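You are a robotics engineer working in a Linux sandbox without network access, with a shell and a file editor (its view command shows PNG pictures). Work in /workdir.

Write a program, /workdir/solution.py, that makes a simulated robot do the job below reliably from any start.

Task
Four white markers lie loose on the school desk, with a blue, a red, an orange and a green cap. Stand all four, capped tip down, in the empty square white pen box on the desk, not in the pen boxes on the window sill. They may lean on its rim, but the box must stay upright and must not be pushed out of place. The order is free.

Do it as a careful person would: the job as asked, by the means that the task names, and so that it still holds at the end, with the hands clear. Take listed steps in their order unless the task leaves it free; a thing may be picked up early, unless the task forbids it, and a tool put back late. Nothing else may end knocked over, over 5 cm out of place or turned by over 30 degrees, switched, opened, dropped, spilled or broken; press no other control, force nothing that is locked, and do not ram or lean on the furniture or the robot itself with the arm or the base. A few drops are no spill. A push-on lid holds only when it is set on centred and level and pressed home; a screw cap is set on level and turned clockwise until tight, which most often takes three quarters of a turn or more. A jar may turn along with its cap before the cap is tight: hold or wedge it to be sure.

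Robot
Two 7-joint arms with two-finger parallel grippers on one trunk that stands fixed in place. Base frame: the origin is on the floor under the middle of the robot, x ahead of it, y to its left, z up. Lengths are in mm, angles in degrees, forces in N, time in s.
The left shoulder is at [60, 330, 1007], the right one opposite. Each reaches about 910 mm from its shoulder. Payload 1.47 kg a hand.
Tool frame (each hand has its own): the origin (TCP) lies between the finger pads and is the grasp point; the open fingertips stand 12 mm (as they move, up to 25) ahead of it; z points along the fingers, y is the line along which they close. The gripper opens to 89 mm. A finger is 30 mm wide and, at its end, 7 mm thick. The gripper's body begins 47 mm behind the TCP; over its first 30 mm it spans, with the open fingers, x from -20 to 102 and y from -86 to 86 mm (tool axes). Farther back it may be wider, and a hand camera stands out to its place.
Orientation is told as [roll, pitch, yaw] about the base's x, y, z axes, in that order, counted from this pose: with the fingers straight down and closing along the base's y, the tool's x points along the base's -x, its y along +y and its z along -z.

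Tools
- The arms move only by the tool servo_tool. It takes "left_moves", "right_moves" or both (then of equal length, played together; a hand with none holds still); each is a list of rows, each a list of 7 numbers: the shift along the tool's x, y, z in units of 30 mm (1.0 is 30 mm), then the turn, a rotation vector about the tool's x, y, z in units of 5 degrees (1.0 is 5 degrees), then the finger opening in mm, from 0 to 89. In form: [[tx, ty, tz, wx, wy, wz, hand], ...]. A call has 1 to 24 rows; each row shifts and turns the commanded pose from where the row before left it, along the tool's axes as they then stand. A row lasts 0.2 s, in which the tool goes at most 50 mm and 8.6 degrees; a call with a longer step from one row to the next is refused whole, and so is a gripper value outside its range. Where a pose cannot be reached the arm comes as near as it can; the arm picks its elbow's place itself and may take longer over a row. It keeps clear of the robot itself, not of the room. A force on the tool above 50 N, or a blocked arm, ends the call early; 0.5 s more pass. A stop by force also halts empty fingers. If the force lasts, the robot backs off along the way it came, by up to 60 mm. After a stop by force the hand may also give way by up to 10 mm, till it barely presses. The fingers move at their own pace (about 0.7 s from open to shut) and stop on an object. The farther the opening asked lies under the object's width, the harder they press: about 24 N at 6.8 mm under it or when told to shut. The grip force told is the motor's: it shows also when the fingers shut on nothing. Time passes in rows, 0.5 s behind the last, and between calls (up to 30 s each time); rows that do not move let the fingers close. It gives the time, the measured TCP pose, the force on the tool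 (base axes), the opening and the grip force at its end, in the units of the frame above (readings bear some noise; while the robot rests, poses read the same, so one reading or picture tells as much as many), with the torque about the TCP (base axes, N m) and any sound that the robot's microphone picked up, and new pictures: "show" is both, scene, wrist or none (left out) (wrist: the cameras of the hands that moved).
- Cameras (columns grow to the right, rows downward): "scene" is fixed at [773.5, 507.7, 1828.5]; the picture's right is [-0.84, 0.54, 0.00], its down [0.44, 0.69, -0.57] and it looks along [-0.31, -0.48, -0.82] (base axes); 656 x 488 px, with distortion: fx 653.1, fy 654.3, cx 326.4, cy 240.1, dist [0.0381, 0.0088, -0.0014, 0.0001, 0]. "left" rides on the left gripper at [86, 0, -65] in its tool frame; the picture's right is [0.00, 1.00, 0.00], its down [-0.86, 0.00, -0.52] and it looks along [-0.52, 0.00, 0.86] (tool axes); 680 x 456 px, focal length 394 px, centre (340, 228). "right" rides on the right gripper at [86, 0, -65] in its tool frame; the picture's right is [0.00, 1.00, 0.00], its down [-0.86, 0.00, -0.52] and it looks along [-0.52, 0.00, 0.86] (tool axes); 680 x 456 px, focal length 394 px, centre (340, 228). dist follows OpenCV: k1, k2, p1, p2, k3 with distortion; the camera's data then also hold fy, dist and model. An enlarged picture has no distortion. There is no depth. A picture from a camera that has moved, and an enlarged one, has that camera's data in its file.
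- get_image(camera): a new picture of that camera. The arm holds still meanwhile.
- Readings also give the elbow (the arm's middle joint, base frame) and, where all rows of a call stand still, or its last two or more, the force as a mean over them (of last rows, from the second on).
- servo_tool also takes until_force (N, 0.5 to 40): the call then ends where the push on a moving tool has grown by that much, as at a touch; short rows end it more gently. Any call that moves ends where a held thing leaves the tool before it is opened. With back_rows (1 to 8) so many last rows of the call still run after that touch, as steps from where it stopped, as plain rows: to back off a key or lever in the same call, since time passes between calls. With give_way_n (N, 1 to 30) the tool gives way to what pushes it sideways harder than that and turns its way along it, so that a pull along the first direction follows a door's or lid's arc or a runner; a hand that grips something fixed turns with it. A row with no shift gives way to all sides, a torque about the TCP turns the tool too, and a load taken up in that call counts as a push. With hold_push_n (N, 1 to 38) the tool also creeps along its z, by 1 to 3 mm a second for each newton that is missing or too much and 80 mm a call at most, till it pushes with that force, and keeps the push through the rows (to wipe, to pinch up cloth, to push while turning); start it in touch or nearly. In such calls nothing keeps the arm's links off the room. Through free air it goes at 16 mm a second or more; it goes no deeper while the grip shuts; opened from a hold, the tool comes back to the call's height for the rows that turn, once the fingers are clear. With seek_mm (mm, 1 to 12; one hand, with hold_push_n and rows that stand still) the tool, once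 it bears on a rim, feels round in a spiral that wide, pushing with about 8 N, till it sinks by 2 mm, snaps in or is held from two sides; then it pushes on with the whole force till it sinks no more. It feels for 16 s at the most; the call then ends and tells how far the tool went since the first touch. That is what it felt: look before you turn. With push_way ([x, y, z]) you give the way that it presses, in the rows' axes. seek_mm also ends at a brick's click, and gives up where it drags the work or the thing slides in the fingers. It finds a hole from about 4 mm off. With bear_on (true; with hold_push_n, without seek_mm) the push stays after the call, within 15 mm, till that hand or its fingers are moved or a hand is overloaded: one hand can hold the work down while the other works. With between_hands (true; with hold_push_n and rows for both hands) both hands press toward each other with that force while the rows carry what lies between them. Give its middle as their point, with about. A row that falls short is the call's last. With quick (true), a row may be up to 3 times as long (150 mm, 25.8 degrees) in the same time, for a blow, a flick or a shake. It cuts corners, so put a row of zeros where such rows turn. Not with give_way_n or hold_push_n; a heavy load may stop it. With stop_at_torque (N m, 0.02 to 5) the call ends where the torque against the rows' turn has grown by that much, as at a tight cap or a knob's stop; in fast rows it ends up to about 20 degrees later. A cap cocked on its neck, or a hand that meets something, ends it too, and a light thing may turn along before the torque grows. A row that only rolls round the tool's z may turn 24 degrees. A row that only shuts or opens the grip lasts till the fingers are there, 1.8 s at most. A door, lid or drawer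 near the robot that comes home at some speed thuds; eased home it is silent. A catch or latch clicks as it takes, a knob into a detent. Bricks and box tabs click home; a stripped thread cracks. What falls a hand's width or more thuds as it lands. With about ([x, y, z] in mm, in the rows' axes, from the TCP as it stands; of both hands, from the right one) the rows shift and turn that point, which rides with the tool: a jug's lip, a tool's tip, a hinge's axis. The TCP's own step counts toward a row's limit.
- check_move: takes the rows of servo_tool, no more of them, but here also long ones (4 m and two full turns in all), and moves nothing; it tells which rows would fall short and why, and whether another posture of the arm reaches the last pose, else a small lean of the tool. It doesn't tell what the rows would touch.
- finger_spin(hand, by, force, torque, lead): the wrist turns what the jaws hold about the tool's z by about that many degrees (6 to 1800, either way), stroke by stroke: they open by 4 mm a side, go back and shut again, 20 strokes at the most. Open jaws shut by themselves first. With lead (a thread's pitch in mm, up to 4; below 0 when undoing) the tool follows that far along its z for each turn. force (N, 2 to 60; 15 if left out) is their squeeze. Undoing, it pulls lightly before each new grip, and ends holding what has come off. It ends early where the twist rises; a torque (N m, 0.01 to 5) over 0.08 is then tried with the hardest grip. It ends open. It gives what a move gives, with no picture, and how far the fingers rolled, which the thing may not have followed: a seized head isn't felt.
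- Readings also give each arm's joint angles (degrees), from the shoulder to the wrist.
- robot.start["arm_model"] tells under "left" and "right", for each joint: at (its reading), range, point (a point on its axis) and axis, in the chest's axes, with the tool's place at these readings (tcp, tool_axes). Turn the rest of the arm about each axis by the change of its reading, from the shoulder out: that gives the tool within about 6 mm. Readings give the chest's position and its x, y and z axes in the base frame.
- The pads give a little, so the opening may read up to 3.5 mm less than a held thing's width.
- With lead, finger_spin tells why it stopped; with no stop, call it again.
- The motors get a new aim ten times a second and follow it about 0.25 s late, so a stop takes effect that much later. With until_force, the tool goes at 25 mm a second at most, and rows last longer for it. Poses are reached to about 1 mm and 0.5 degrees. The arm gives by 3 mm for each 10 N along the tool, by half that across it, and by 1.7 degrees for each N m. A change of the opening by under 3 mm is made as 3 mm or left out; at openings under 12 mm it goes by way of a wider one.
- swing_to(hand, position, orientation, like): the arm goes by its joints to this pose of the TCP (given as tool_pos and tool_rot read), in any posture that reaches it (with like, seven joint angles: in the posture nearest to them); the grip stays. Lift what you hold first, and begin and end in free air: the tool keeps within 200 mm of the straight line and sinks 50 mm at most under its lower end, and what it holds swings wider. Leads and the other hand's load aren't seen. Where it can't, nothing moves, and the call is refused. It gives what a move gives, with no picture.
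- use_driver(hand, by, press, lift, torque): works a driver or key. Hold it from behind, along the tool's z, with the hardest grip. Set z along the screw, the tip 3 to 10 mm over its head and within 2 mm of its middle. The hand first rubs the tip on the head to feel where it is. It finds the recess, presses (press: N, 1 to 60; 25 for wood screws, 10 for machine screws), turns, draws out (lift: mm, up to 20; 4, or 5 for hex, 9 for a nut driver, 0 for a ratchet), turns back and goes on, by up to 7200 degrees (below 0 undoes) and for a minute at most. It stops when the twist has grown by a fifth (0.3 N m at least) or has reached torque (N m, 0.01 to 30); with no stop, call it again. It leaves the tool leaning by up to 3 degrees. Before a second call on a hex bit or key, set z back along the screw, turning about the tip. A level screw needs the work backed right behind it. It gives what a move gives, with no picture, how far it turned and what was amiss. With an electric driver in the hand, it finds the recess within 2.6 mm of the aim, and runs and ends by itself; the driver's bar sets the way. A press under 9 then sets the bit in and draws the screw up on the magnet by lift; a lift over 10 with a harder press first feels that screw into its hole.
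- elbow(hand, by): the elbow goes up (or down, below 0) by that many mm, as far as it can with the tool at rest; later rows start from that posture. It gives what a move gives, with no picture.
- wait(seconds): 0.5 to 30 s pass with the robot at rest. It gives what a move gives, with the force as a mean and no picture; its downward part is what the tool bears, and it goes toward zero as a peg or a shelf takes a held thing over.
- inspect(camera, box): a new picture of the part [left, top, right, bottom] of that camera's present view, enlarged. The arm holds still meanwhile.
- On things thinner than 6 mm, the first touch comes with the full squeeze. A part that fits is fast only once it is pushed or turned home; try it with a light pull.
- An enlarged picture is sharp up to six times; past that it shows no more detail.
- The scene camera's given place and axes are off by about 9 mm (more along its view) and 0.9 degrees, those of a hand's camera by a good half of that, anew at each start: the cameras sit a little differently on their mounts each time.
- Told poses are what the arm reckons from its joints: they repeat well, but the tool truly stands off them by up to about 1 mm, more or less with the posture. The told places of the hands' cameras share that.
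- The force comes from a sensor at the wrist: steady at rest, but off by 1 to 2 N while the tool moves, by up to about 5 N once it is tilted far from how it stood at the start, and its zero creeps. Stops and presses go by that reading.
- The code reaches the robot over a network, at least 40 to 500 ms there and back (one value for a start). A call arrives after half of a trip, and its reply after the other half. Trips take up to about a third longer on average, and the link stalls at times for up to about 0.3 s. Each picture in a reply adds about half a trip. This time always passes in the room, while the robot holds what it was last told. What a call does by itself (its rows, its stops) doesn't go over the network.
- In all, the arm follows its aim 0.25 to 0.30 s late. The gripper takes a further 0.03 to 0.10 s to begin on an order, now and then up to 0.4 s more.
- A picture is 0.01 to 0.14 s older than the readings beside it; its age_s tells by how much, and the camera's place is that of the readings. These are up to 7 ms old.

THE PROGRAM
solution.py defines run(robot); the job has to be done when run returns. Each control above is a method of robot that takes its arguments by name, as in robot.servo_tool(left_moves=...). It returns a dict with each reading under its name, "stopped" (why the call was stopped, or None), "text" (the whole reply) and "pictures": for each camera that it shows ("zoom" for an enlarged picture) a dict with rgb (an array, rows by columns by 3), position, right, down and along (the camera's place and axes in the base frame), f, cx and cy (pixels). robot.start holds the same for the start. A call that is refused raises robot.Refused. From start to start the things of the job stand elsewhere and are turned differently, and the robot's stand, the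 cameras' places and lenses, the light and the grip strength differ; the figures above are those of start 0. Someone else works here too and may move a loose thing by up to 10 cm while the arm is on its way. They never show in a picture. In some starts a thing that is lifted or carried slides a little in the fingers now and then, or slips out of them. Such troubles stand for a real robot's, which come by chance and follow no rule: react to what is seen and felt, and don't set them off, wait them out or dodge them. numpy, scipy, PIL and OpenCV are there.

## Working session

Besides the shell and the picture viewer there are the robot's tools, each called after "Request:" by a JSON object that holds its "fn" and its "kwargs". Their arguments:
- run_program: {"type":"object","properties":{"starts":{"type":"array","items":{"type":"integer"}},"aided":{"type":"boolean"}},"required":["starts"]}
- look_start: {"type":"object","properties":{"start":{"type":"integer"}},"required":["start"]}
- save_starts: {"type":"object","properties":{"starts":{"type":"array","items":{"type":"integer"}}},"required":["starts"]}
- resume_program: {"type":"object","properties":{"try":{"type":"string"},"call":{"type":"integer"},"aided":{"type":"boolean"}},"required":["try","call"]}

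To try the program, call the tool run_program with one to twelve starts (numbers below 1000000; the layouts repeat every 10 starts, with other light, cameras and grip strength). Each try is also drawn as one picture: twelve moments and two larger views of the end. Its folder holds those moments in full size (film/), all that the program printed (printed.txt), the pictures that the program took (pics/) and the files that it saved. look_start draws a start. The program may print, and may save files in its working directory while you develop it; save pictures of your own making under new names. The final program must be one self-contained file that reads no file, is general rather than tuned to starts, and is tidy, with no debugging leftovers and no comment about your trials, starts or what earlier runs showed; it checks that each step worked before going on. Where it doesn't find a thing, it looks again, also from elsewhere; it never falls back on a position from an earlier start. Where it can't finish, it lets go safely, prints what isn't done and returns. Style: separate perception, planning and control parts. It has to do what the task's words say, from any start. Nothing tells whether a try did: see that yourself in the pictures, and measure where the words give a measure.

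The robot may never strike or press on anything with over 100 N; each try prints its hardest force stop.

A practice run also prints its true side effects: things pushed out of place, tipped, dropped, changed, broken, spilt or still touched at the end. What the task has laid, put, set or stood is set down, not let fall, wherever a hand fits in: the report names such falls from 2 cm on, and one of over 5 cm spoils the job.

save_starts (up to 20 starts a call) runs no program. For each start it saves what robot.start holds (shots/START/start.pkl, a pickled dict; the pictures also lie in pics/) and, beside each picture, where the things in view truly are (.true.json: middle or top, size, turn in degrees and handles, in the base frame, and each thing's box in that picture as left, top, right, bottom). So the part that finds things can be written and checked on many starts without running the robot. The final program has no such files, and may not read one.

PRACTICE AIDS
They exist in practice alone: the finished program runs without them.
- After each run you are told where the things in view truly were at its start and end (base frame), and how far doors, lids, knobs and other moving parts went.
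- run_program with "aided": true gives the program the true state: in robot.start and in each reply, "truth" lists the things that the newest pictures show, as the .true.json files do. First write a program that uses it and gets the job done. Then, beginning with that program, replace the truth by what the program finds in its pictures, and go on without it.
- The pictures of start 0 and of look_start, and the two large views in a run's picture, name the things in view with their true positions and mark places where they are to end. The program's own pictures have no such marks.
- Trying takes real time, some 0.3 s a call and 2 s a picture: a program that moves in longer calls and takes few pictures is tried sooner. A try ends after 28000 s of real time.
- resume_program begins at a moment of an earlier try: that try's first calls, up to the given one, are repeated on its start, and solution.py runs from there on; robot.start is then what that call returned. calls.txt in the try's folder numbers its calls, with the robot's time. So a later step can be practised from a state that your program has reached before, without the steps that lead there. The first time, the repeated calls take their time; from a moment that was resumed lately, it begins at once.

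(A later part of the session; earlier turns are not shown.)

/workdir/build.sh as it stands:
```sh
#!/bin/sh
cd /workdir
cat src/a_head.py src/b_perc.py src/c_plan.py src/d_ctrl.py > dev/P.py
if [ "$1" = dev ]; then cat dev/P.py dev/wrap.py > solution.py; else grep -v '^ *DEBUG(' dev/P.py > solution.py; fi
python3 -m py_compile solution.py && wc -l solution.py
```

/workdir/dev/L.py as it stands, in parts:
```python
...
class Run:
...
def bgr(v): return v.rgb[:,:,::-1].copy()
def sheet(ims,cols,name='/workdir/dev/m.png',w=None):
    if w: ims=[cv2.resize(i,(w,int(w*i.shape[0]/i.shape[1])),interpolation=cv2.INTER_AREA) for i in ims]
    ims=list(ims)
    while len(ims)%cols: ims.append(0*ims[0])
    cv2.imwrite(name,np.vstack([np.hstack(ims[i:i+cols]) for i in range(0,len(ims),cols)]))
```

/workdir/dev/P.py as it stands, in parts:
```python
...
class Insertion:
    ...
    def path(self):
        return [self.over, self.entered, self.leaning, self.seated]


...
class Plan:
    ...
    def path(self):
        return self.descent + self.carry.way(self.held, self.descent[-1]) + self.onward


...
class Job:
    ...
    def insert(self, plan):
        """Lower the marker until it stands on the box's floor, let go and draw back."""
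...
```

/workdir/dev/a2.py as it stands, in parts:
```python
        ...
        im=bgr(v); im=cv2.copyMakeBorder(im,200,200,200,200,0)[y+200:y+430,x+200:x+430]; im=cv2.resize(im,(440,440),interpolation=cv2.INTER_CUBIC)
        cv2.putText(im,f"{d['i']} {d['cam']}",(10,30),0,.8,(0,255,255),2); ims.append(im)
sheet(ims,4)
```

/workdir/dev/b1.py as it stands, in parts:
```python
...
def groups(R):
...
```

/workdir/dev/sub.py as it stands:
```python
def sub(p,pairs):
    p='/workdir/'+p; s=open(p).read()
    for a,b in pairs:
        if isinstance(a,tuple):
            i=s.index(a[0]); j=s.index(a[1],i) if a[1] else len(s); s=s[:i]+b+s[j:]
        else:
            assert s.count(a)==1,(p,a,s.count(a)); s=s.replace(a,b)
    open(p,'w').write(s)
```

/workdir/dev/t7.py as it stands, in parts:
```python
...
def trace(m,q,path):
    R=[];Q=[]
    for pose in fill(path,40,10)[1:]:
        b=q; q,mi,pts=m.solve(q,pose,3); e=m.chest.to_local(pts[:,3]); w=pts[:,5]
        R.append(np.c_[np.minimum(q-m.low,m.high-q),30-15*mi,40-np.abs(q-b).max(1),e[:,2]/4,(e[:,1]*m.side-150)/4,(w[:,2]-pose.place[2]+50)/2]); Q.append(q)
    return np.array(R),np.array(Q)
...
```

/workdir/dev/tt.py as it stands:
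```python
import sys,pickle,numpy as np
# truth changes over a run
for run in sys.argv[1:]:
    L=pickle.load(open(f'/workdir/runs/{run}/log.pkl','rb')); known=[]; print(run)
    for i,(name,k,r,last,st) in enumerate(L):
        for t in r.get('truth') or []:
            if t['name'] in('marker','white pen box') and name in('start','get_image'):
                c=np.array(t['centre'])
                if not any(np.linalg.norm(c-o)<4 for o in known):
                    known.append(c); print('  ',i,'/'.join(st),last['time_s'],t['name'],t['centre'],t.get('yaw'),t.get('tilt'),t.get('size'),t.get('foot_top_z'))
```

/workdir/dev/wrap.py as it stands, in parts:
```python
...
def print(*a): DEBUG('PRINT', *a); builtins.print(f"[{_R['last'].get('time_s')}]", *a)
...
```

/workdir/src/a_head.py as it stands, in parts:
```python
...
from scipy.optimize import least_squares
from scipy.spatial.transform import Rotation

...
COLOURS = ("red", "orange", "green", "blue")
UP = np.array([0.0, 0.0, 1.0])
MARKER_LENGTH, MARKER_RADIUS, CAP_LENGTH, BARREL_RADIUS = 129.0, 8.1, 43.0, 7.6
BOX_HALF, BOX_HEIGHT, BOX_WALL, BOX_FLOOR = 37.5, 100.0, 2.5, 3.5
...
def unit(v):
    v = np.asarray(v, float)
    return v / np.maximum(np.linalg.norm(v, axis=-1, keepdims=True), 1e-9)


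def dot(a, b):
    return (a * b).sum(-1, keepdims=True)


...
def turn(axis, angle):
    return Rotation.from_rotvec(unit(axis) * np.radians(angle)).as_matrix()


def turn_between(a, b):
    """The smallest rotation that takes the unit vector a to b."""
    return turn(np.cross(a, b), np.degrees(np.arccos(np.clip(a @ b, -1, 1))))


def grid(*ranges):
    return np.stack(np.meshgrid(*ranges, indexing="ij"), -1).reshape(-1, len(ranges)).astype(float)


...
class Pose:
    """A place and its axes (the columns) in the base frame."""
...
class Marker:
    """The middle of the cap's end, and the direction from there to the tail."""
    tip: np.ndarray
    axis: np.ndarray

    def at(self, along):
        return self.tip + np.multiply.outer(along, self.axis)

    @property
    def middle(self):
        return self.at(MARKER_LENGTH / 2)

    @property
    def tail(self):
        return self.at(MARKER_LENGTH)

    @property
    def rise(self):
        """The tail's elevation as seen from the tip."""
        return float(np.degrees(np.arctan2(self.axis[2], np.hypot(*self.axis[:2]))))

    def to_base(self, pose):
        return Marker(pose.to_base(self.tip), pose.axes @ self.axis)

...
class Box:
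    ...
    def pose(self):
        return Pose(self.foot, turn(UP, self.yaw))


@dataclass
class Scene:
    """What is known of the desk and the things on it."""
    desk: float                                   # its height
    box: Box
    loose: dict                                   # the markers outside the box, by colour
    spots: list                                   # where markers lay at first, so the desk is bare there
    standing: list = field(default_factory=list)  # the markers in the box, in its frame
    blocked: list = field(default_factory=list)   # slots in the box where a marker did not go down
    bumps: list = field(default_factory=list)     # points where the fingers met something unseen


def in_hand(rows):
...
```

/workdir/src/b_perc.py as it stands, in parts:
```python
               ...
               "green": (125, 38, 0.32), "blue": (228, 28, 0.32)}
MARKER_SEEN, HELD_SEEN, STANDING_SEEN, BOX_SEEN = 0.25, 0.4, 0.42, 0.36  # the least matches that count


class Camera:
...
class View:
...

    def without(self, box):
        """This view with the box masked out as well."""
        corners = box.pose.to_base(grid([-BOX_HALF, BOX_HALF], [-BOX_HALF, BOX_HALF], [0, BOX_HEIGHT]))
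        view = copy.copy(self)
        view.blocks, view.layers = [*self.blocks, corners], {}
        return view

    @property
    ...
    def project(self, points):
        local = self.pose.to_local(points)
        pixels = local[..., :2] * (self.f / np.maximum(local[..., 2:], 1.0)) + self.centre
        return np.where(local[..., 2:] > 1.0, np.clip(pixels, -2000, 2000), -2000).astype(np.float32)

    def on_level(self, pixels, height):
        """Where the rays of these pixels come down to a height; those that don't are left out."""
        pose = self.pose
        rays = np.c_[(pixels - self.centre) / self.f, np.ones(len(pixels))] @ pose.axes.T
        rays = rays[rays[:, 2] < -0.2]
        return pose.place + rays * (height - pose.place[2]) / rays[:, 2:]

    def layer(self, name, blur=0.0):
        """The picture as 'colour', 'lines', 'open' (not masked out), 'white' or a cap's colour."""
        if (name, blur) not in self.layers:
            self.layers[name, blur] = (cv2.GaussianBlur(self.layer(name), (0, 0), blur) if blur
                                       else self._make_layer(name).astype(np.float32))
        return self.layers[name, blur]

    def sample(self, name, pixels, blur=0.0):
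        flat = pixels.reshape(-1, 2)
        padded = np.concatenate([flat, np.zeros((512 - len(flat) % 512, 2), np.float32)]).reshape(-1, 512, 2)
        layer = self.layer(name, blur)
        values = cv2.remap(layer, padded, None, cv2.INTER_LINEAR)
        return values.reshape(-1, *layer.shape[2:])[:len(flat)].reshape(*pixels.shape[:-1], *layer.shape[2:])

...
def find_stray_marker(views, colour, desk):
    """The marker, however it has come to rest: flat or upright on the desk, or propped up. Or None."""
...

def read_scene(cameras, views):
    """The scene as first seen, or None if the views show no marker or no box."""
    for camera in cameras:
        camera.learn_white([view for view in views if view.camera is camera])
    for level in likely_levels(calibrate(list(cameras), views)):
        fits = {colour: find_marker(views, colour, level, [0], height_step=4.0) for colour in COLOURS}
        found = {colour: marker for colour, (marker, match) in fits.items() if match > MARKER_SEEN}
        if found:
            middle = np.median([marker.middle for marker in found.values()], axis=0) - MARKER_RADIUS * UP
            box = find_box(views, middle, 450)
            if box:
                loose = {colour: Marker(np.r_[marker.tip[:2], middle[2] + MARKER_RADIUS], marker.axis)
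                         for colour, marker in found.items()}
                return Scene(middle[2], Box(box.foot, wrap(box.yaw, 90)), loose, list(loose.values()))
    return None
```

```bash
cd /workdir; cat > dev/ev.sh <<'EOF'
grep -nE "^(PLAN|PRINT|slot|seat|REFUSED|again|count)" /workdir/runs/$1/trace.txt | sed -E 's/Marker\(tip=array/M/g; s/np.int64//g; s/([0-9]\.[0-9]{2})[0-9]+/\1/g; s/ +/ /g; s/axis=array//g' | cut -c1-170
EOF
sh dev/ev.sh 010_start35; python3 dev/tt.py 010_start35 | cut -c1-130
```

```text
29:PLAN red left M([544.88, 14.09, 728.29]), ([ 0.98, -0.19, 0. ])) M([120. , 0. , 19.26]), ([-1., -0., -0.])) None 745.29 15.92
44:PRINT Looking again: the marker is no longer between the fingers.
58:again True {'red': ([605.0, 1.0, 785.0], 90), 'orange': ([609.0, -67.0, 728.0], 0), 'green': ([611.0, -192.0, 728.0], 0), 'blue': ([638.0, 85.0, 728.0], 0)}
65:PLAN blue left M([634.07, 20.54, 728.29]), ([0.05, 0.99, 0. ])) M([120. , 0. , 19.26]), ([-1., -0., -0.])) None 745.29 11.96
81:PRINT Looking again: the marker is no longer between the fingers.
95:again True {'blue': ([768.0, 123.0, 728.0], 0), 'red': ([605.0, 0.0, 785.0], 90), 'orange': ([608.0, -67.0, 728.0], 0), 'green': ([610.0, -192.0, 728.0], 0)}
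102:PLAN orange right M([545.20, -52.83, 728.29]), ([ 0.97, -0.21, 0. ])) M([120. , 0. , 19.26]), ([-1., -0., -0.])) None 745.29 12.76
110:PRINT Looking again: the orange marker is no longer under the hand.
125:again True {'blue': ([768.0, 123.0, 728.0], 0), 'red': ([605.0, 1.0, 785.0], 90), 'orange': ([701.0, -102.0, 728.0], 0), 'green': ([610.0, -192.0, 728.0], 0)}
132:PLAN green right M([ 549.58, -213.31, 728.29]), ([0.94, 0.33, 0. ])) M([120. , 0. , 19.26]), ([-1., -0., -0.])) None 745.29 13.63
151:slot [ 3. 21. 29. 24.] -20 []
156:seat True 0.4
167:count 1 1 [[33.0, 27.0]]
174:PLAN red right M([6.04e+02, 5.30e-01, 7.20e+02]), ([6.12e-17, 0.00e+00, 1.00e+00])) M([ 60. , 0. , 118.79]), ([-0.5 , -0. , -0.86])) None 737.19 16.66
192:slot [ 11. -11. 27. -27.] 16 [([3.0, 21.0], [33.0, 27.0])]
197:seat True 0.6
206:count 2 2 [[31.0, -31.0], [33.0, 27.0]]
213:PLAN orange right M([638.25, -87.92, 728.29]), ([ 0.97 , -0.22, 0. ])) M([49. , 0. , 19.26]), ([-1., -0., -0.])) M([545.51, -52.77, 728.29]), ([ 0.97, -0.21, 0. ])) 7
235:PLAN orange right M([545.51, -52.77, 728.29]), ([ 0.97, -0.21, 0. ])) M([120. , 0. , 19.26]), ([-1., -0., -0.])) None 745.29 21.71
254:slot [-21. -3. -24. -29.] 3 [([11.0, -11.0], [32.0, -31.0]), ([3.0, 21.0], [33.0, 27.0])]
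259:seat True 0.4
268:count 3 3 [[31.0, -31.0], [-25.0, -34.0], [33.0, 27.0]]
275:PLAN blue left M([703.92 , 115.89, 728.29]), ([0.99, 0.11, 0. ])) M([8.59e+01, 0.00e+00, 5.60e-02]), ([-0.96, -0. , 0.25])) M([634.49, 20.90, 728.29]), ([0.05 , 0.99,
290:PRINT Looking again: the marker is no longer between the fingers.
304:again True {'blue': ([764.0, 108.0, 728.0], 0)}
311:PLAN blue left M([700.07, 96.57 , 728.29]), ([0.98, 0.17, 0. ])) M([12.12, 0. , 20.06]), ([-0.86, -0. , 0.5 ])) M([544.88, 14.09, 728.29]), ([ 0.98, -0.19, 0. ])) 875
333:PLAN blue left M([544.88, 14.09, 728.29]), ([ 0.98, -0.19, 0. ])) M([120. , 0. , 19.26]), ([-1., -0., -0.])) None 745.29 15.92
352:slot [ -3. 3. 16. -16.] -3 [([11.0, -11.0], [31.0, -31.0]), ([-21.0, -3.0], [-25.0, -34.0]), ([3.0, 21.0], [33.0, 27.0])]
357:seat True 1.3
366:count 4 4 [[33.0, 27.0], [20.0, -18.0], [-25.0, -33.0], [31.0, -31.0]]
368:PRINT All four markers stand cap down in the pen box.
010_start35
   0  0.0 marker [637.0, 86.0, 728.0] -4.0 90 [16.0, 16.0, 129.0] [720.0, 736.0]
   0  0.0 white pen box [741.0, -4.0, 770.0] 130.0 0 [75.0, 75.0, 100.0] [720.0, 820.0]
   0  0.0 marker [607.0, 2.0, 728.0] -6.0 90 [16.0, 16.0, 129.0] [720.0, 736.0]
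   0  0.0 marker [607.0, -66.0, 728.0] -6.0 90 [16.0, 16.0, 129.0] [720.0, 736.0]
   0  0.0 marker [609.0, -192.0, 728.0] 9.0 90 [16.0, 16.0, 129.0] [720.0, 736.0]
   44 look_again/survey/views_from/view 96.4 marker [604.0, 1.0, 784.0] -3.0 180 [16.0, 16.0, 129.0] [720.0, 849.0]
   75 look_again/survey/views_from/view 170.1 marker [767.0, 124.0, 728.0] -84.0 90 [16.0, 16.0, 129.0] [720.0, 736.0]
   94 next_marker/grasp/close_up/view 216.7 marker [700.0, -102.0, 728.0] 78.0 90 [16.0, 16.0, 129.0] [720.0, 736.0]
   127 next_marker/insert/aim/view 291.7 marker [736.0, 7.0, 937.0] -20.0 180 [16.0, 16.0, 129.0] [873.0, 1002.0]
   140 next_marker/look_into_box/views_from/view 324.3 marker [740.0, 26.0, 789.0] -18.0 166 [16.0, 16.0, 129.0] [724.0, 854.0]
   160 next_marker/insert/aim/view 358.6 marker [751.0, -8.0, 937.0] 15.0 180 [16.0, 16.0, 129.0] [873.0, 1002.0]
   171 next_marker/look_into_box/views_from/view 381.5 marker [771.0, -7.0, 789.0] 17.0 167 [16.0, 16.0, 129.0] [724.0, 854.0]
   211 next_marker/insert/aim/view 457.6 marker [736.0, -15.0, 936.0] 4.0 180 [16.0, 16.0, 129.0] [871.0, 1000.0]
   222 next_marker/look_into_box/views_from/view 480.3 marker [737.0, -33.0, 789.0] 5.0 166 [16.0, 16.0, 129.0] [723.0, 854.0]
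   247 look_again/survey/views_from/view 531.1 marker [763.0, 109.0, 728.0] 100.0 90 [16.0, 16.0, 129.0] [720.0, 736.0]
   293 next_marker/insert/aim/view 625.6 marker [742.0, -2.0, 938.0] -3.0 180 [16.0, 16.0, 129.0] [874.0, 1003.0]
   304 next_marker/look_into_box/views_from/view 647.6 marker [756.0, -5.0, 789.0] -2.0 166 [16.0, 16.0, 129.0] [724.0, 853.0]
   304 next_marker/look_into_box/views_from/view 647.6 white pen box [745.0, -4.0, 770.0] 130.0 0 [75.0, 75.0, 100.0] [720.0, 820.
```

View /workdir/runs/010_start35/film.png

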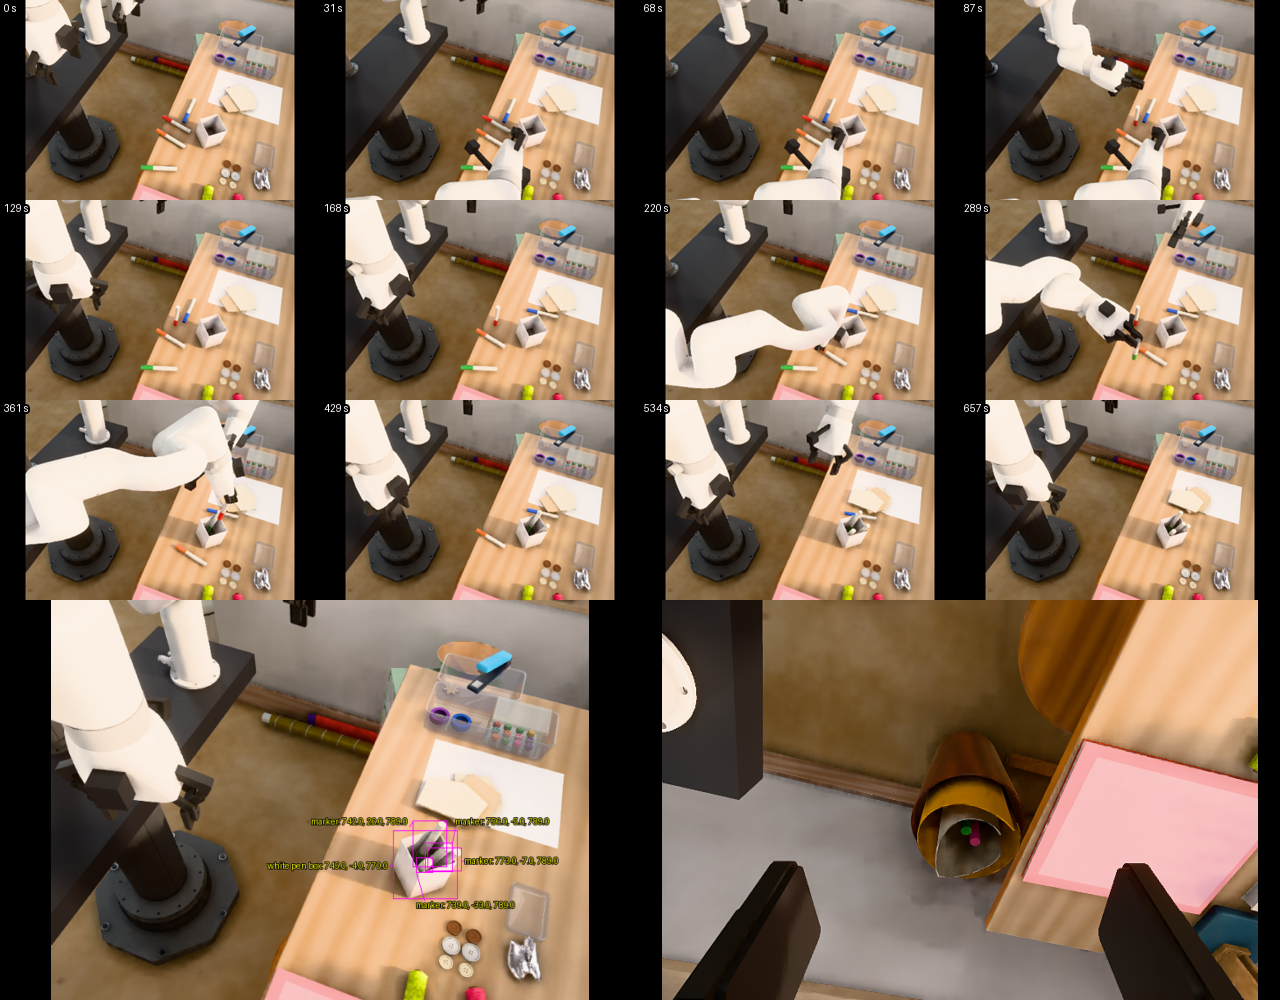

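```bash
cd /workdir/dev; sed -n 275,291p ../runs/010_start35/trace.txt | sed -E 's/q\[[^]]*\]//' | cut -c1-210; sed -n 311,326p ../runs/010_start35/trace.txt | sed -E 's/q\[[^]]*\]//' | cut -c1-190; cat > c1.py <<'EOF'
from L import *
R=Run(sys.argv[1]); a,b=int(sys.argv[2]),int(sys.argv[3]); pat=sys.argv[4] if len(sys.argv)>4 else ''
ims=[]
for d in R.D:
    if a<=d['i']<=b and pat in d['st']:
        im=bgr(d['v']); cv2.putText(im,f"{d['i']} {d['cam']}",(5,25),0,0.9,(0,0,255),2); ims.append(im)
sheet(ims[:9],3 if len(ims)>4 else 2,w=560)
EOF
python3 c1.py 010_start35 228 285 close_up
```

```text
PLAN blue left Marker(tip=array([703.9217461 , 115.89898344, 728.29488238]), axis=array([0.99353063, 0.11356448, 0.        ])) Marker(tip=array([8.59673985e+01, 0.00000000e+00, 5.60946712e-02]), axis=array([-0.
231 next_marker/grasp/move servo left t506.2 p[704.7, 117.2, 883.4] r[0.1, -15.2, 6.3]  g35.6 F[0.4, 0.3, 0.4] 
232 next_marker/grasp/view get_i right
233 next_marker/grasp/close_up/view get_i left
close_up 0.7 1.2
234 next_marker/grasp/move servo left t509.5 p[787.3, 125.3, 774.6] r[0.2, -15.1, 6.3]  g35.6 F[0.7, 0.4, -0.1] 
235 next_marker/grasp/close_up/view get_i left
close_up 0.63 0.0
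236 next_marker/grasp/feel servo left t512.0 p[788.0, 125.8, 759.2] r[-0.3, -15.2, 6.4]  g35.6 F[0.3, 0.1, 1.9] stopped in row 4 (left hand): the force on the tool changed by as much
237 next_marker/grasp/feel servo left t513.5 p[786.8, 125.2, 756.2] r[0.2, -14.6, 6.3]  g36.0 F[0.8, 0.7, 2.8] stopped in row 1 (left hand): the force on the tool changed by as much
238 next_marker/grasp/feel servo left t514.5 p[787.2, 125.9, 754.5] r[-0.2, -15.3, 6.4]  g35.6 F[0.2, -0.4, 3.3] 
239 next_marker/grasp/feel servo left t516.1 p[788.1, 125.5, 753.5] r[-0.1, -15.2, 6.4]  g35.6 F[0.1, -0.2, 3.0] stopped in row 4 (left hand): the force on the tool changed by as much
240 next_marker/grasp/move servo left t517.1 p[787.2, 126.5, 756.4] r[-0.1, -15.2, 6.4]  g35.6 F[0.7, -0.2, 2.0] 
241 next_marker/grasp/set_fingers servo left t519.5 p[787.6, 125.5, 755.8] r[-0.1, -15.2, 6.4]  g16.4 F[0.4, 0.2, 2.2] 
242 next_marker/move servo left t521.4 p[758.8, 123.8, 766.5] r[0.0, -14.9, 22.9]  g0.0 F[0.5, 0.3, 0.3] stopped in row 5 (left hand): the held thing left the tool; the comman
PRINT Looking again: the marker is no longer between the fingers.
243 let_go/park/move servo left t525.5 p[399.3, 239.5, 1067.0] r[-0.1, -0.2, 22.8]  g26.0 F[0.3, 0.5, 0.2] 
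PLAN blue left Marker(tip=array([700.07599981,  96.5760034 , 728.29488238]), axis=array([0.98378085, 0.17937459, 0.        ])) Marker(tip=array([12.12435565,  0.        , 20.06322943]), axis
262 next_marker/grasp/move servo left t567.6 p[665.8, 90.9, 882.4] r[0.4, -30.2, 10.2]  g35.6 F[0.2, 0.5, 0.4] 
263 next_marker/grasp/view get_i right
264 next_marker/grasp/close_up/view get_i left
close_up 0.69 0.7
265 next_marker/grasp/move servo left t570.5 p[699.6, 95.6, 776.9] r[-0.3, -29.8, 10.0]  g35.6 F[-0.1, -0.8, 0.7] 
266 next_marker/grasp/close_up/view get_i left
close_up 0.62 1.1
267 next_marker/grasp/feel servo left t573.4 p[699.6, 98.0, 754.8] r[-0.3, -29.8, 10.0]  g35.6 F[0.4, 0.1, 0.6] 
268 next_marker/grasp/feel servo left t575.3 p[700.8, 96.8, 749.1] r[0.3, -30.2, 9.7]  g35.6 F[0.2, 0.7, 1.5] stopped in row 6 (left hand): the force on the tool changed by as much
269 next_marker/grasp/move servo left t576.3 p[700.0, 97.6, 752.3] r[0.4, -30.2, 9.7]  g35.6 F[0.8, 0.4, 0.4] 
270 next_marker/grasp/set_fingers servo left t578.1 p[700.1, 97.6, 752.2] r[0.4, -30.2, 9.7]  g15.9 F[0.7, 0.6, 0.4] 
271 next_marker/move servo left t582.9 p[546.3, 14.1, 771.6] r[-0.3, -29.8, -10.6]  g15.9 F[0.5, -0.7, 0.1] 
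272 next_marker/set_down/feel servo left t585.6 p[545.8, 13.8, 752.2] r[0.0, -30.2, -10.8]  g15.9 F[0.1, -0.1, 0.3] stopped in row 10 (left hand): the force on the tool changed by as muc
273 next_marker/set_down/set_fingers servo left t587.3 p[545.8, 13.8, 752.2] r[0.0, -30.2, -10.8]  g36.0 F[0.3, -0.1, 0.2] 
274 next_marker/prepare/park/move servo left t591.3 p[400.3, 240.5, 1066.8] r[0.1, -0.1, -11.0]  g36.0 F[0.4, 0.3, -0.4] 
```

View /workdir/dev/m.png

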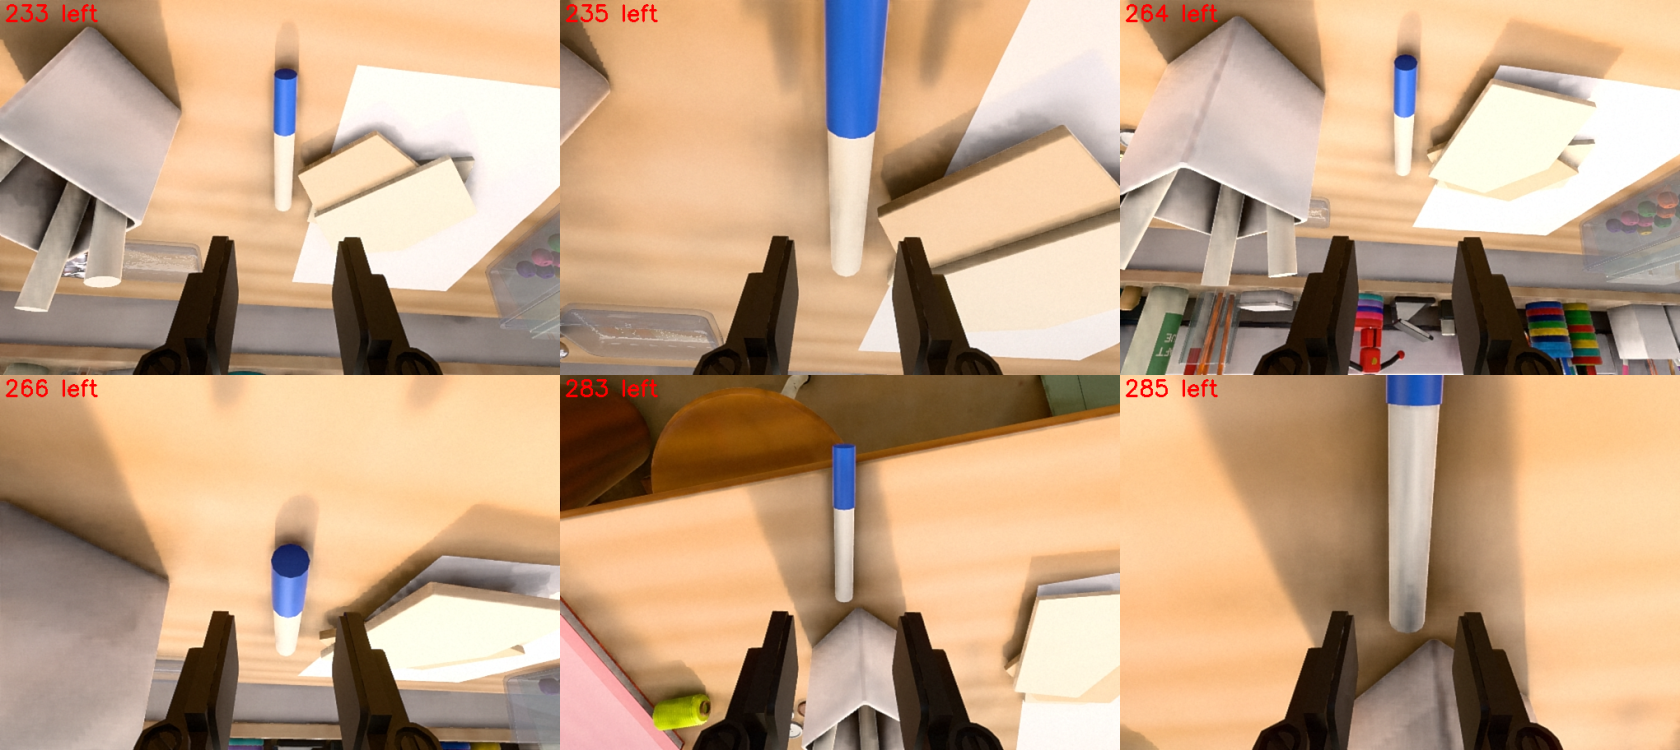

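```bash
cd /workdir/dev; cat > d1.py <<'EOF'
from L import *
def marker_corners(m):
    side=unit(np.cross(m.axis,[0.01,0.02,1])); up=np.cross(m.axis,side)
    return m.tip+grid([0,MARKER_LENGTH],[-9,9],[-9,9])@np.array([m.axis,side,up])
def sweep(views,S,step=1.5,heights=np.arange(0,61,3.)):
    mid=np.median([m.middle for m in S.loose.values()],axis=0)
    xs,ys=np.arange(-120,380,step),np.arange(-360,360,step)
    cells=(grid(xs,ys,[0])+[*mid[:2],S.desk]).reshape(len(xs),len(ys),3).astype(np.float32)
    V=[]
    for v in views:
        w=v.without(S.box); w.blocks+= [marker_corners(m) for m in S.loose.values()]; V.append(w)
    out=[]
    for h in heights:
        tot=0;sq=0;n=0
        for v in V:
            px=v.project(cells+h*UP)
            sh=np.log(cv2.remap(v.layer('colour',0.8),px,None,cv2.INTER_LINEAR)+25)
            op=cv2.erode(cv2.remap(v.layer('open'),px,None,cv2.INTER_NEAREST),np.ones((3,3)))
            g=np.dstack([cv2.Sobel(sh,-1,1,0),cv2.Sobel(sh,-1,0,1)])/8
            g*=(op/(np.sqrt((g*g).sum(-1))+0.03))[...,None]
            tot=tot+g; sq=sq+(g*g).sum(-1); n=n+op
        out.append(((tot*tot).sum(-1)-sq)/np.maximum(n*(n-1),6))
        if h==0: ortho=cv2.remap(views[2].rgb,views[2].project(cells),None,cv2.INTER_LINEAR)
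    return cells,np.array(out),ortho
if __name__=='__main__':
  ims=[]
  for run in sys.argv[1:]:
    R=Run(run); V=[d['v'] for d in R.D if d['st'].startswith('look_round')]; t0=time.time()
    V=V[2:4]+V[:2]+V[4:]
    cells,sc,ortho=sweep(V,R.scene); print(time.time()-t0,len(V))
    best=sc.argmax(0); m=sc.max(0)
    col=cv2.applyColorMap((best*12).astype(np.uint8),cv2.COLORMAP_JET)
    im=ortho[:,:,::-1].copy(); im2=(im*0.3).astype(np.uint8); k=m>0.3; im2[k]=col[k]; im2[k&(best<2)]=(200,200,200)
    ims+=[im,im2]
  sheet(ims,4)
EOF
python3 d1.py 010_start35 010_start30 010_start23 010_start31 010_start29 010_start36
```

```text
2.0703284740448 6
1.9255876541137695 6
2.1208784580230713 6
2.1026573181152344 6
2.128772258758545 6
2.0543394088745117 6
```

View /workdir/dev/m.png

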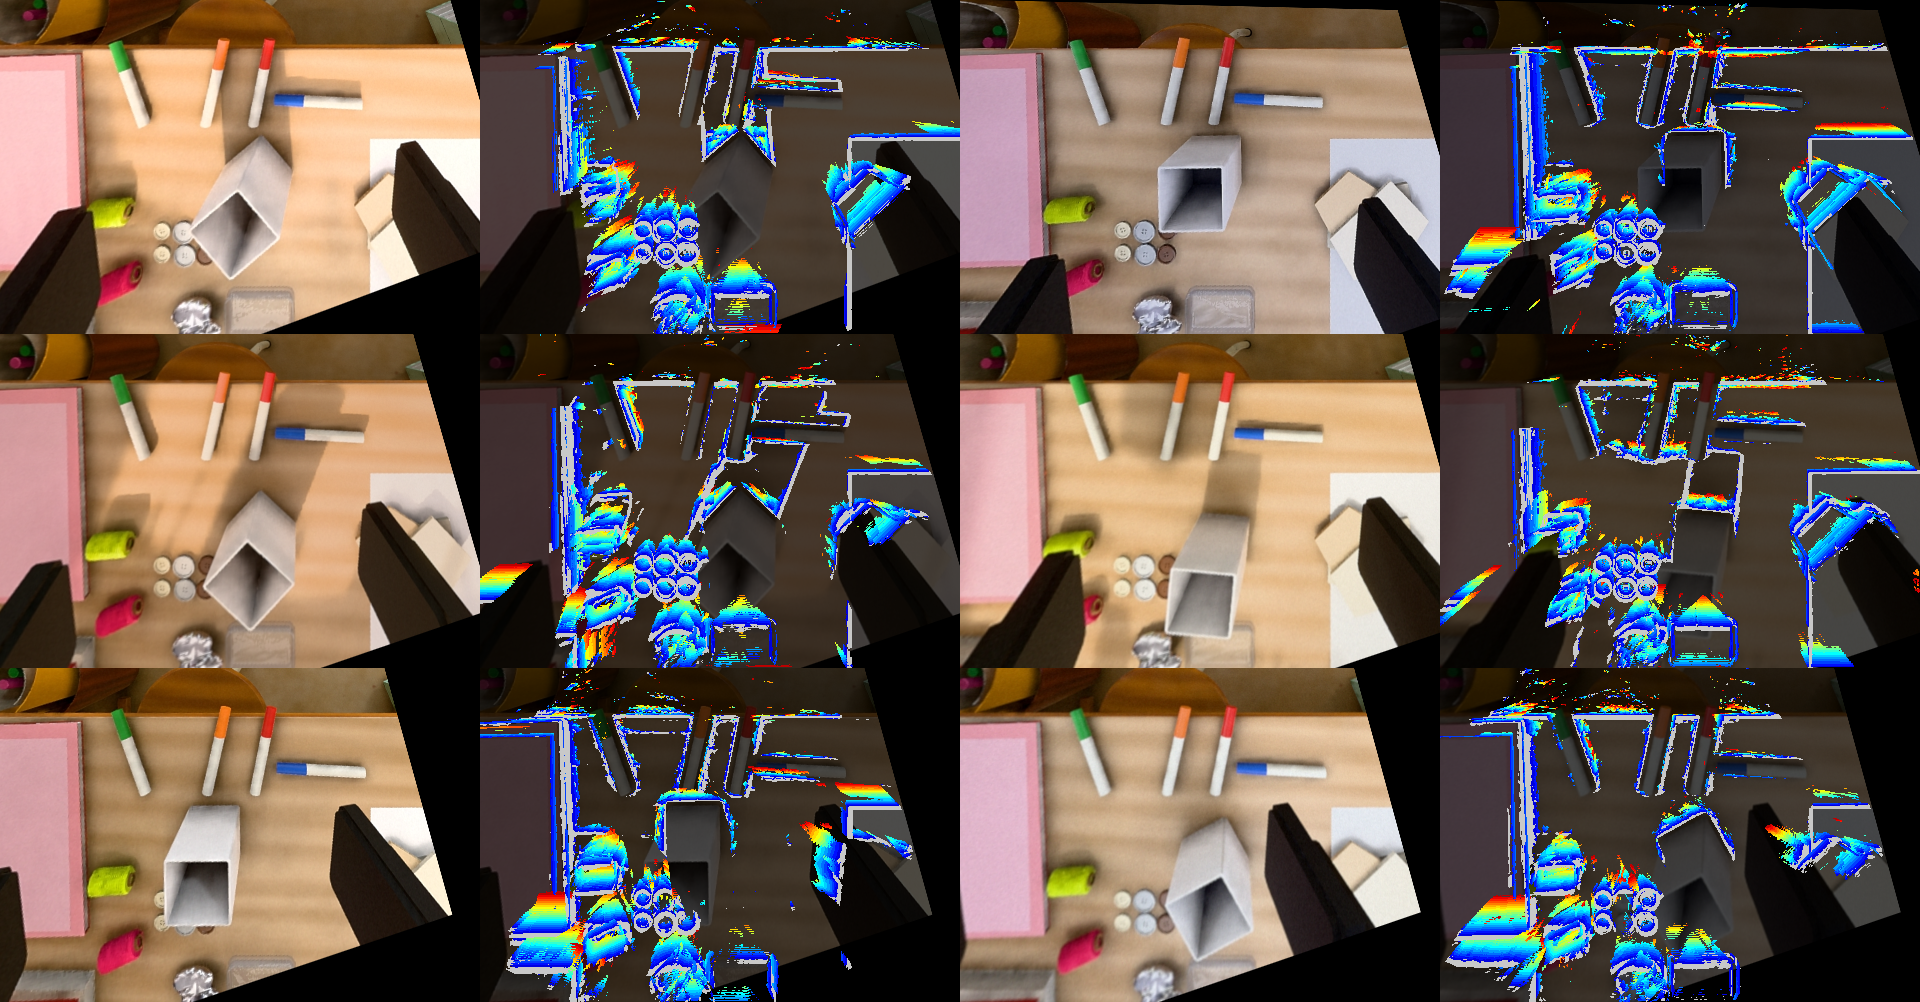

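```bash
cd /workdir/dev; cat > d2.py <<'EOF'
from d1 import *
def clutter(views,S,least=0.45,margin=0.15):
    V=[]
    for v in views:
        w=v.without(S.box); w.blocks+= [marker_corners(m) for m in S.loose.values()]; V.append(w)
    heights=np.arange(-2,71,2.); found=[]
    for view in V:
        shade=np.log(view.layer('colour',1.0)+25).mean(-1)
        dx,dy=(cv2.Sobel(shade,-1,*o) for o in((1,0),(0,1)))
        edges=cv2.Canny((dx*1000).astype(np.int16),(dy*1000).astype(np.int16),70,140,L2gradient=True)*view.layer('open')
        y,x=np.nonzero(edges); y,x=y[::2],x[::2]
        px=(np.c_[x,y]+np.multiply.outer([-2,2],unit(np.c_[dx[y,x],dy[y,x]]))).astype(np.float32)
        pose=view.pose
        rays=np.concatenate([(px-view.centre)/view.f,np.ones((2,len(x),1))],-1)@pose.axes.T
        pts=pose.place+rays*(S.desk+heights[:,None,None,None]-pose.place[2])/np.minimum(rays[...,2:],-0.2)  # h,2,n,3
        def step(v):
            p=v.project(pts); c=np.log(v.sample('colour',p,1.0)+25); d=c[:,1]-c[:,0]
            return d,v.sample('open',p).min(1)
        d0,o0=step(view); tot=0;n=0
        for v in V:
            if v is not view:
                d,o=step(v); tot=tot+o*np.maximum(0,2*dot(d,d0)/(dot(d,d)+dot(d0,d0)+1e-6))[...,0]; n=n+o
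        sc=tot/np.maximum(n,2.5)*o0
        best=sc.argmax(0); m=sc.max(0); flat=sc[heights<=2].max(0)
        k=(m>least)&(m>flat+margin)&(n[heights<=2].min(0)>=1.5)&(best<len(heights)-1)
        found.append(pts.mean(1)[best,np.arange(len(x))][k])
    return found
if __name__=='__main__':
  ims=[]
  for run in sys.argv[1:]:
    R=Run(run); V=[d['v'] for d in R.D if d['st'].startswith('look_round')]; t0=time.time(); S=R.scene
    F=clutter(V,S,0.6,0.2); print(time.time()-t0,len(V),[len(f) for f in F])
    mid=np.median([m.middle for m in S.loose.values()],axis=0); xs,ys=np.arange(-120,380,1.5),np.arange(-360,360,1.5)
    cells=(grid(xs,ys,[0])+[*mid[:2],S.desk]).reshape(len(xs),len(ys),3)
    im=cv2.remap(V[0].rgb,V[0].project(cells),None,cv2.INTER_LINEAR)[:,:,::-1]//2; im=im.copy()
    for k,f in enumerate(F):
        o=np.concatenate([g for j,g in enumerate(F) if j!=k])
        from scipy.spatial import cKDTree
        ok=cKDTree(o).query(f)[0]<3
        for p in f[ok]:
            c=cv2.applyColorMap(np.uint8([[min(255,max(0,(p[2]-S.desk)*4))]]),cv2.COLORMAP_JET)[0,0].tolist()
            cv2.circle(im,(int((p[1]-mid[1]+360)/1.5),int((p[0]-mid[0]+120)/1.5)),1,c,-1)
    ims.append(im)
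  sheet(ims,3)
EOF
python3 d2.py 010_start35 010_start30 010_start23 010_start31 010_start29 010_start36 010_start14 009_start27 009_start8
```

```text
1.715456485748291 6 [1072, 1132, 644, 447, 482, 568]
1.840860366821289 6 [1338, 1393, 1114, 780, 601, 691]
1.8863136768341064 6 [863, 1026, 844, 775, 578, 716]
2.399550199508667 6 [1342, 1481, 2644, 2276, 695, 597]
1.9655544757843018 6 [1162, 1604, 792, 745, 592, 769]
2.3302464485168457 6 [1728, 1698, 2621, 1782, 391, 728]
2.100698709487915 6 [965, 1226, 2140, 1729, 805, 707]
1.7991845607757568 6 [1056, 1227, 849, 695, 698, 642]
1.9327263832092285 6 [1530, 1764, 1102, 1207, 888, 946]
```

View /workdir/dev/m.png

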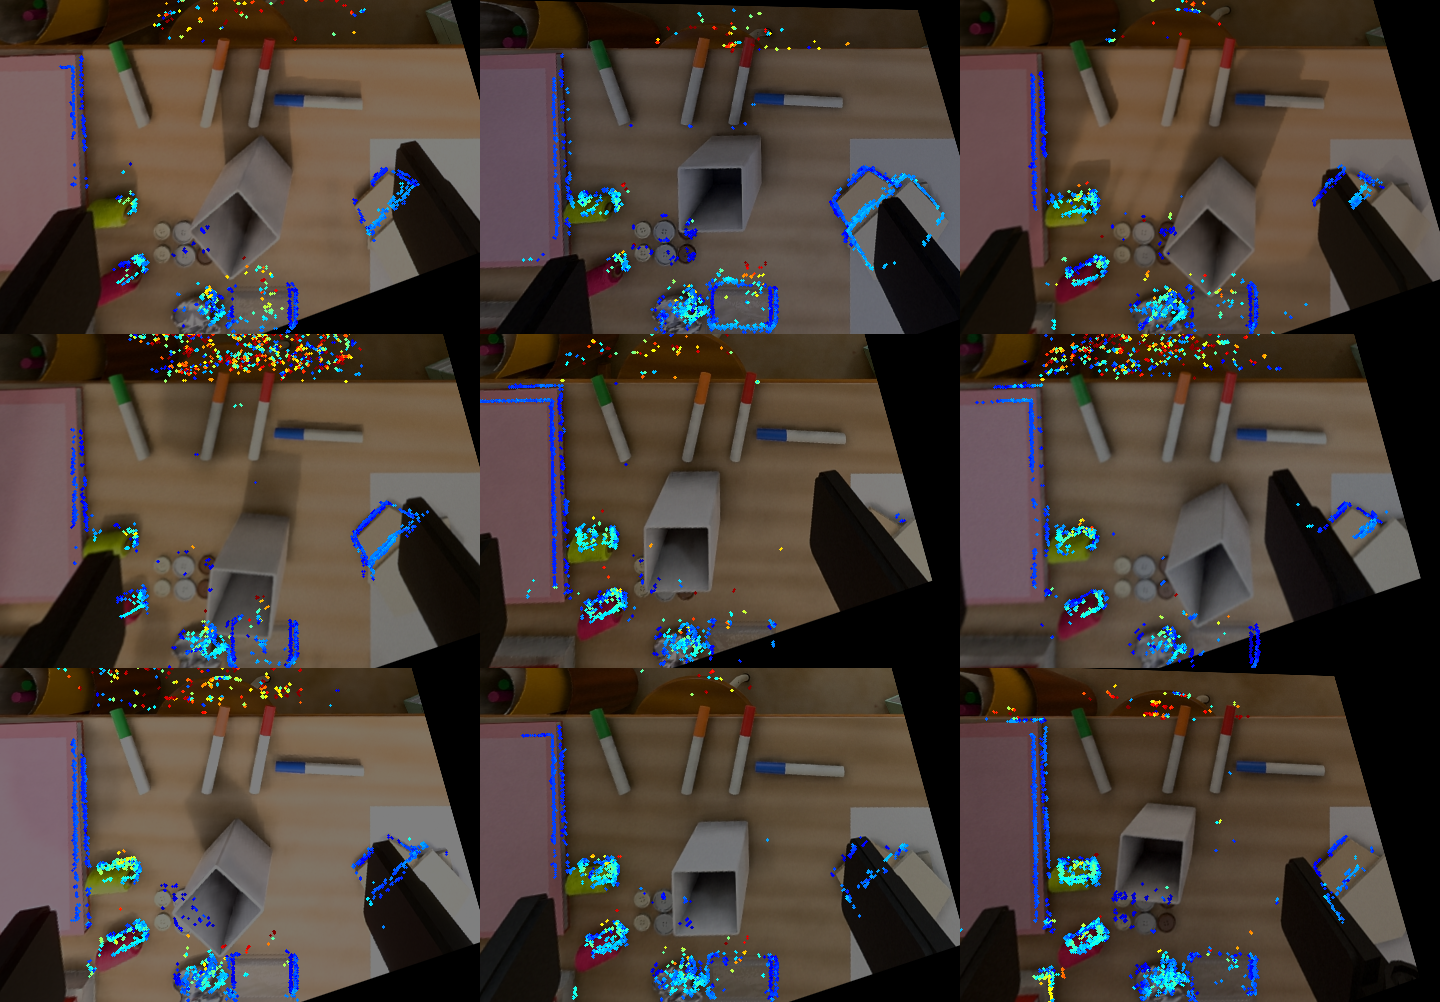

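```bash
cd /workdir; python3 - <<'EOF'
import sys; sys.path.insert(0,'dev')
from sub import sub
sub('src/a_head.py',[('from scipy.spatial.transform','from scipy.spatial import cKDTree\nfrom scipy.spatial.transform'),
('''    def to_base(self, pose):
        return Marker(''','''    @property
    def corners(self):
        """The corners of a block round the marker."""
        ends = grid([-MARKER_RADIUS, MARKER_RADIUS], [-MARKER_RADIUS, MARKER_RADIUS], [0, MARKER_LENGTH])
        return Pose(self.tip, turn_between(UP, self.axis)).to_base(ends)

    def to_base(self, pose):
        return Marker('''),
('''        return Pose(self.foot, turn(UP, self.yaw))
''','''        return Pose(self.foot, turn(UP, self.yaw))

    @property
    def corners(self):
        return self.pose.to_base(grid([-BOX_HALF, BOX_HALF], [-BOX_HALF, BOX_HALF], [0, BOX_HEIGHT]))
'''),
('''where the fingers met something unseen
''','''where the fingers met something unseen
    clutter: list = field(default_factory=list)   # points on other things that were seen on the desk
''')])
sub('src/b_perc.py',[(('    def without(self, box):','        return view\n'),'''    def without(self, *things):
        """This view with these things masked out as well."""
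        view = copy.copy(self)
        view.blocks, view.layers = [*self.blocks, *[thing.corners for thing in things]], {}
'''),
(('    def on_level(','    def layer('),'''    def on_level(self, pixels, height):
        """Where the rays of these pixels come down to a height."""
        pose = self.pose
        rays = (pixels - self.centre) / self.f @ pose.axes[:, :2].T + pose.axes[:, 2]
        return pose.place + rays * (height - pose.place[2]) / np.minimum(rays[..., 2:], -0.01)

'''),
('''def read_scene(''','''def raised_edges(view, others, desk):
    """Points on a view's edges that, by the other views, lie above the desk rather than on it."""
    shade = np.log(view.layer("colour", 1.0) + 25).mean(-1) * 1000
    dx, dy = (cv2.Sobel(shade, -1, *order).astype(np.int16) for order in ((1, 0), (0, 1)))
    y, x = np.argwhere(cv2.Canny(dx, dy, 70, 140, L2gradient=True) * view.layer("open"))[::2].T
    sides = np.c_[x, y] + np.multiply.outer([-2, 2], unit(np.c_[dx[y, x], dy[y, x]]))
    heights = np.arange(-2.0, 61.0, 2.0)
    points = view.on_level(sides, desk + heights[:, None, None, None])

    def step_across(view):
        pixels = view.project(points)
        shades = np.log(view.sample("colour", pixels, 1.0) + 25)
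        return shades[:, 1] - shades[:, 0], view.sample("open", pixels).min(1)

    own, alike, number = step_across(view)[0], 0.0, 0.0
    for step, seen in map(step_across, others):
        alike += seen * (2 * dot(step, own) / (dot(step, step) + dot(own, own) + 1e-6))[..., 0].clip(0)
        number += seen
    alike /= np.maximum(number, 2.5)
    flat = heights <= 2
    raised = (alike.max(0) > np.maximum(0.6, alike[flat].max(0) + 0.2)) & (number[flat].min(0) > 1.5)
    return points.mean(1)[alike.argmax(0), np.arange(len(x))][raised]


def find_clutter(views, scene):
    """Points on whatever else stands on the desk near the loose markers."""
    known = [scene.box, *scene.loose.values(), *[marker.to_base(scene.box.pose) for marker in scene.standing]]
    views = [view.without(*known) for view in views]
    points = np.vstack([raised_edges(view, [v for v in views if v is not view], scene.desk) for view in views])
    points = points[cKDTree(points).query_ball_point(points, 4, return_length=True) > CLUTTER_SEEN]
    return list(points[np.unique(points // 6, axis=0, return_index=True)[1]])


def read_scene('''),
('# the least matches that count\n','# the least matches that count\nCLUTTER_SEEN = 6  # the fewest points close together that count\n')])
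EOF
./build.sh dev; cd dev; cat > d3.py <<'EOF'
from b1 import *
def show(V,S,pts):
    mid=np.median([m.middle for m in S.spots],axis=0); xs,ys=np.arange(-120,380,1.5),np.arange(-360,360,1.5)
    cells=(grid(xs,ys,[0])+[*mid[:2],S.desk]).reshape(len(xs),len(ys),3)
    im=cv2.remap(V[0].rgb,V[0].project(cells),None,cv2.INTER_LINEAR)[:,:,::-1]//2; im=im.copy()
    for p in pts:
        c=cv2.applyColorMap(np.uint8([[min(255,max(0,(p[2]-S.desk)*4))]]),cv2.COLORMAP_JET)[0,0].tolist()
        cv2.circle(im,(int((p[1]-mid[1]+360)/1.5),int((p[0]-mid[0]+120)/1.5)),2,c,-1)
    return im
if __name__=='__main__':
  ims=[]
  for a in sys.argv[1:]:
    run,k=a.split(':'); R=Run(run); S=R.scene
    ds=[ds for kind,ds in groups(R) if kind=='survey'][int(k)]; V=[d['v'] for d in ds]; t0=time.time()
    first=[d['v'] for d in R.D if d['st'].startswith('look_round')]
    S0=copy.copy(S)
    S.loose={c:m for c in COLOURS for m in [find_stray_marker([v.without(S.box) for v in V],c,S.desk)] if m}; t1=time.time()
    pts=find_clutter(V,S); print(a,len(V),list(S.loose),len(pts),round(t1-t0),round(time.time()-t1))
    ims.append(show(V,S,pts))
  sheet(ims,3)
EOF
python3 d3.py 009_start25:0 009_start25:1 009_start25:3 010_start35:1 010_start35:2 010_start29:0 010_start14:0 010_start33:1 009_start24:1
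```

```text
1559 solution.py
009_start25:0 8 ['red', 'orange', 'green', 'blue'] 546 20 4
009_start25:1 8 ['orange', 'green', 'blue'] 567 21 4
009_start25:3 8 ['green'] 507 20 4
010_start35:1 4 ['red', 'orange', 'green', 'blue'] 36 10 1
010_start35:2 4 ['red', 'orange', 'green', 'blue'] 33 11 1
010_start29:0 4 ['green', 'blue'] 156 8 1
010_start14:0 4 ['green', 'blue'] 205 8 1
010_start33:1 4 ['orange', 'green', 'blue'] 197 8 1
009_start24:1 8 ['green'] 934 15 3
```

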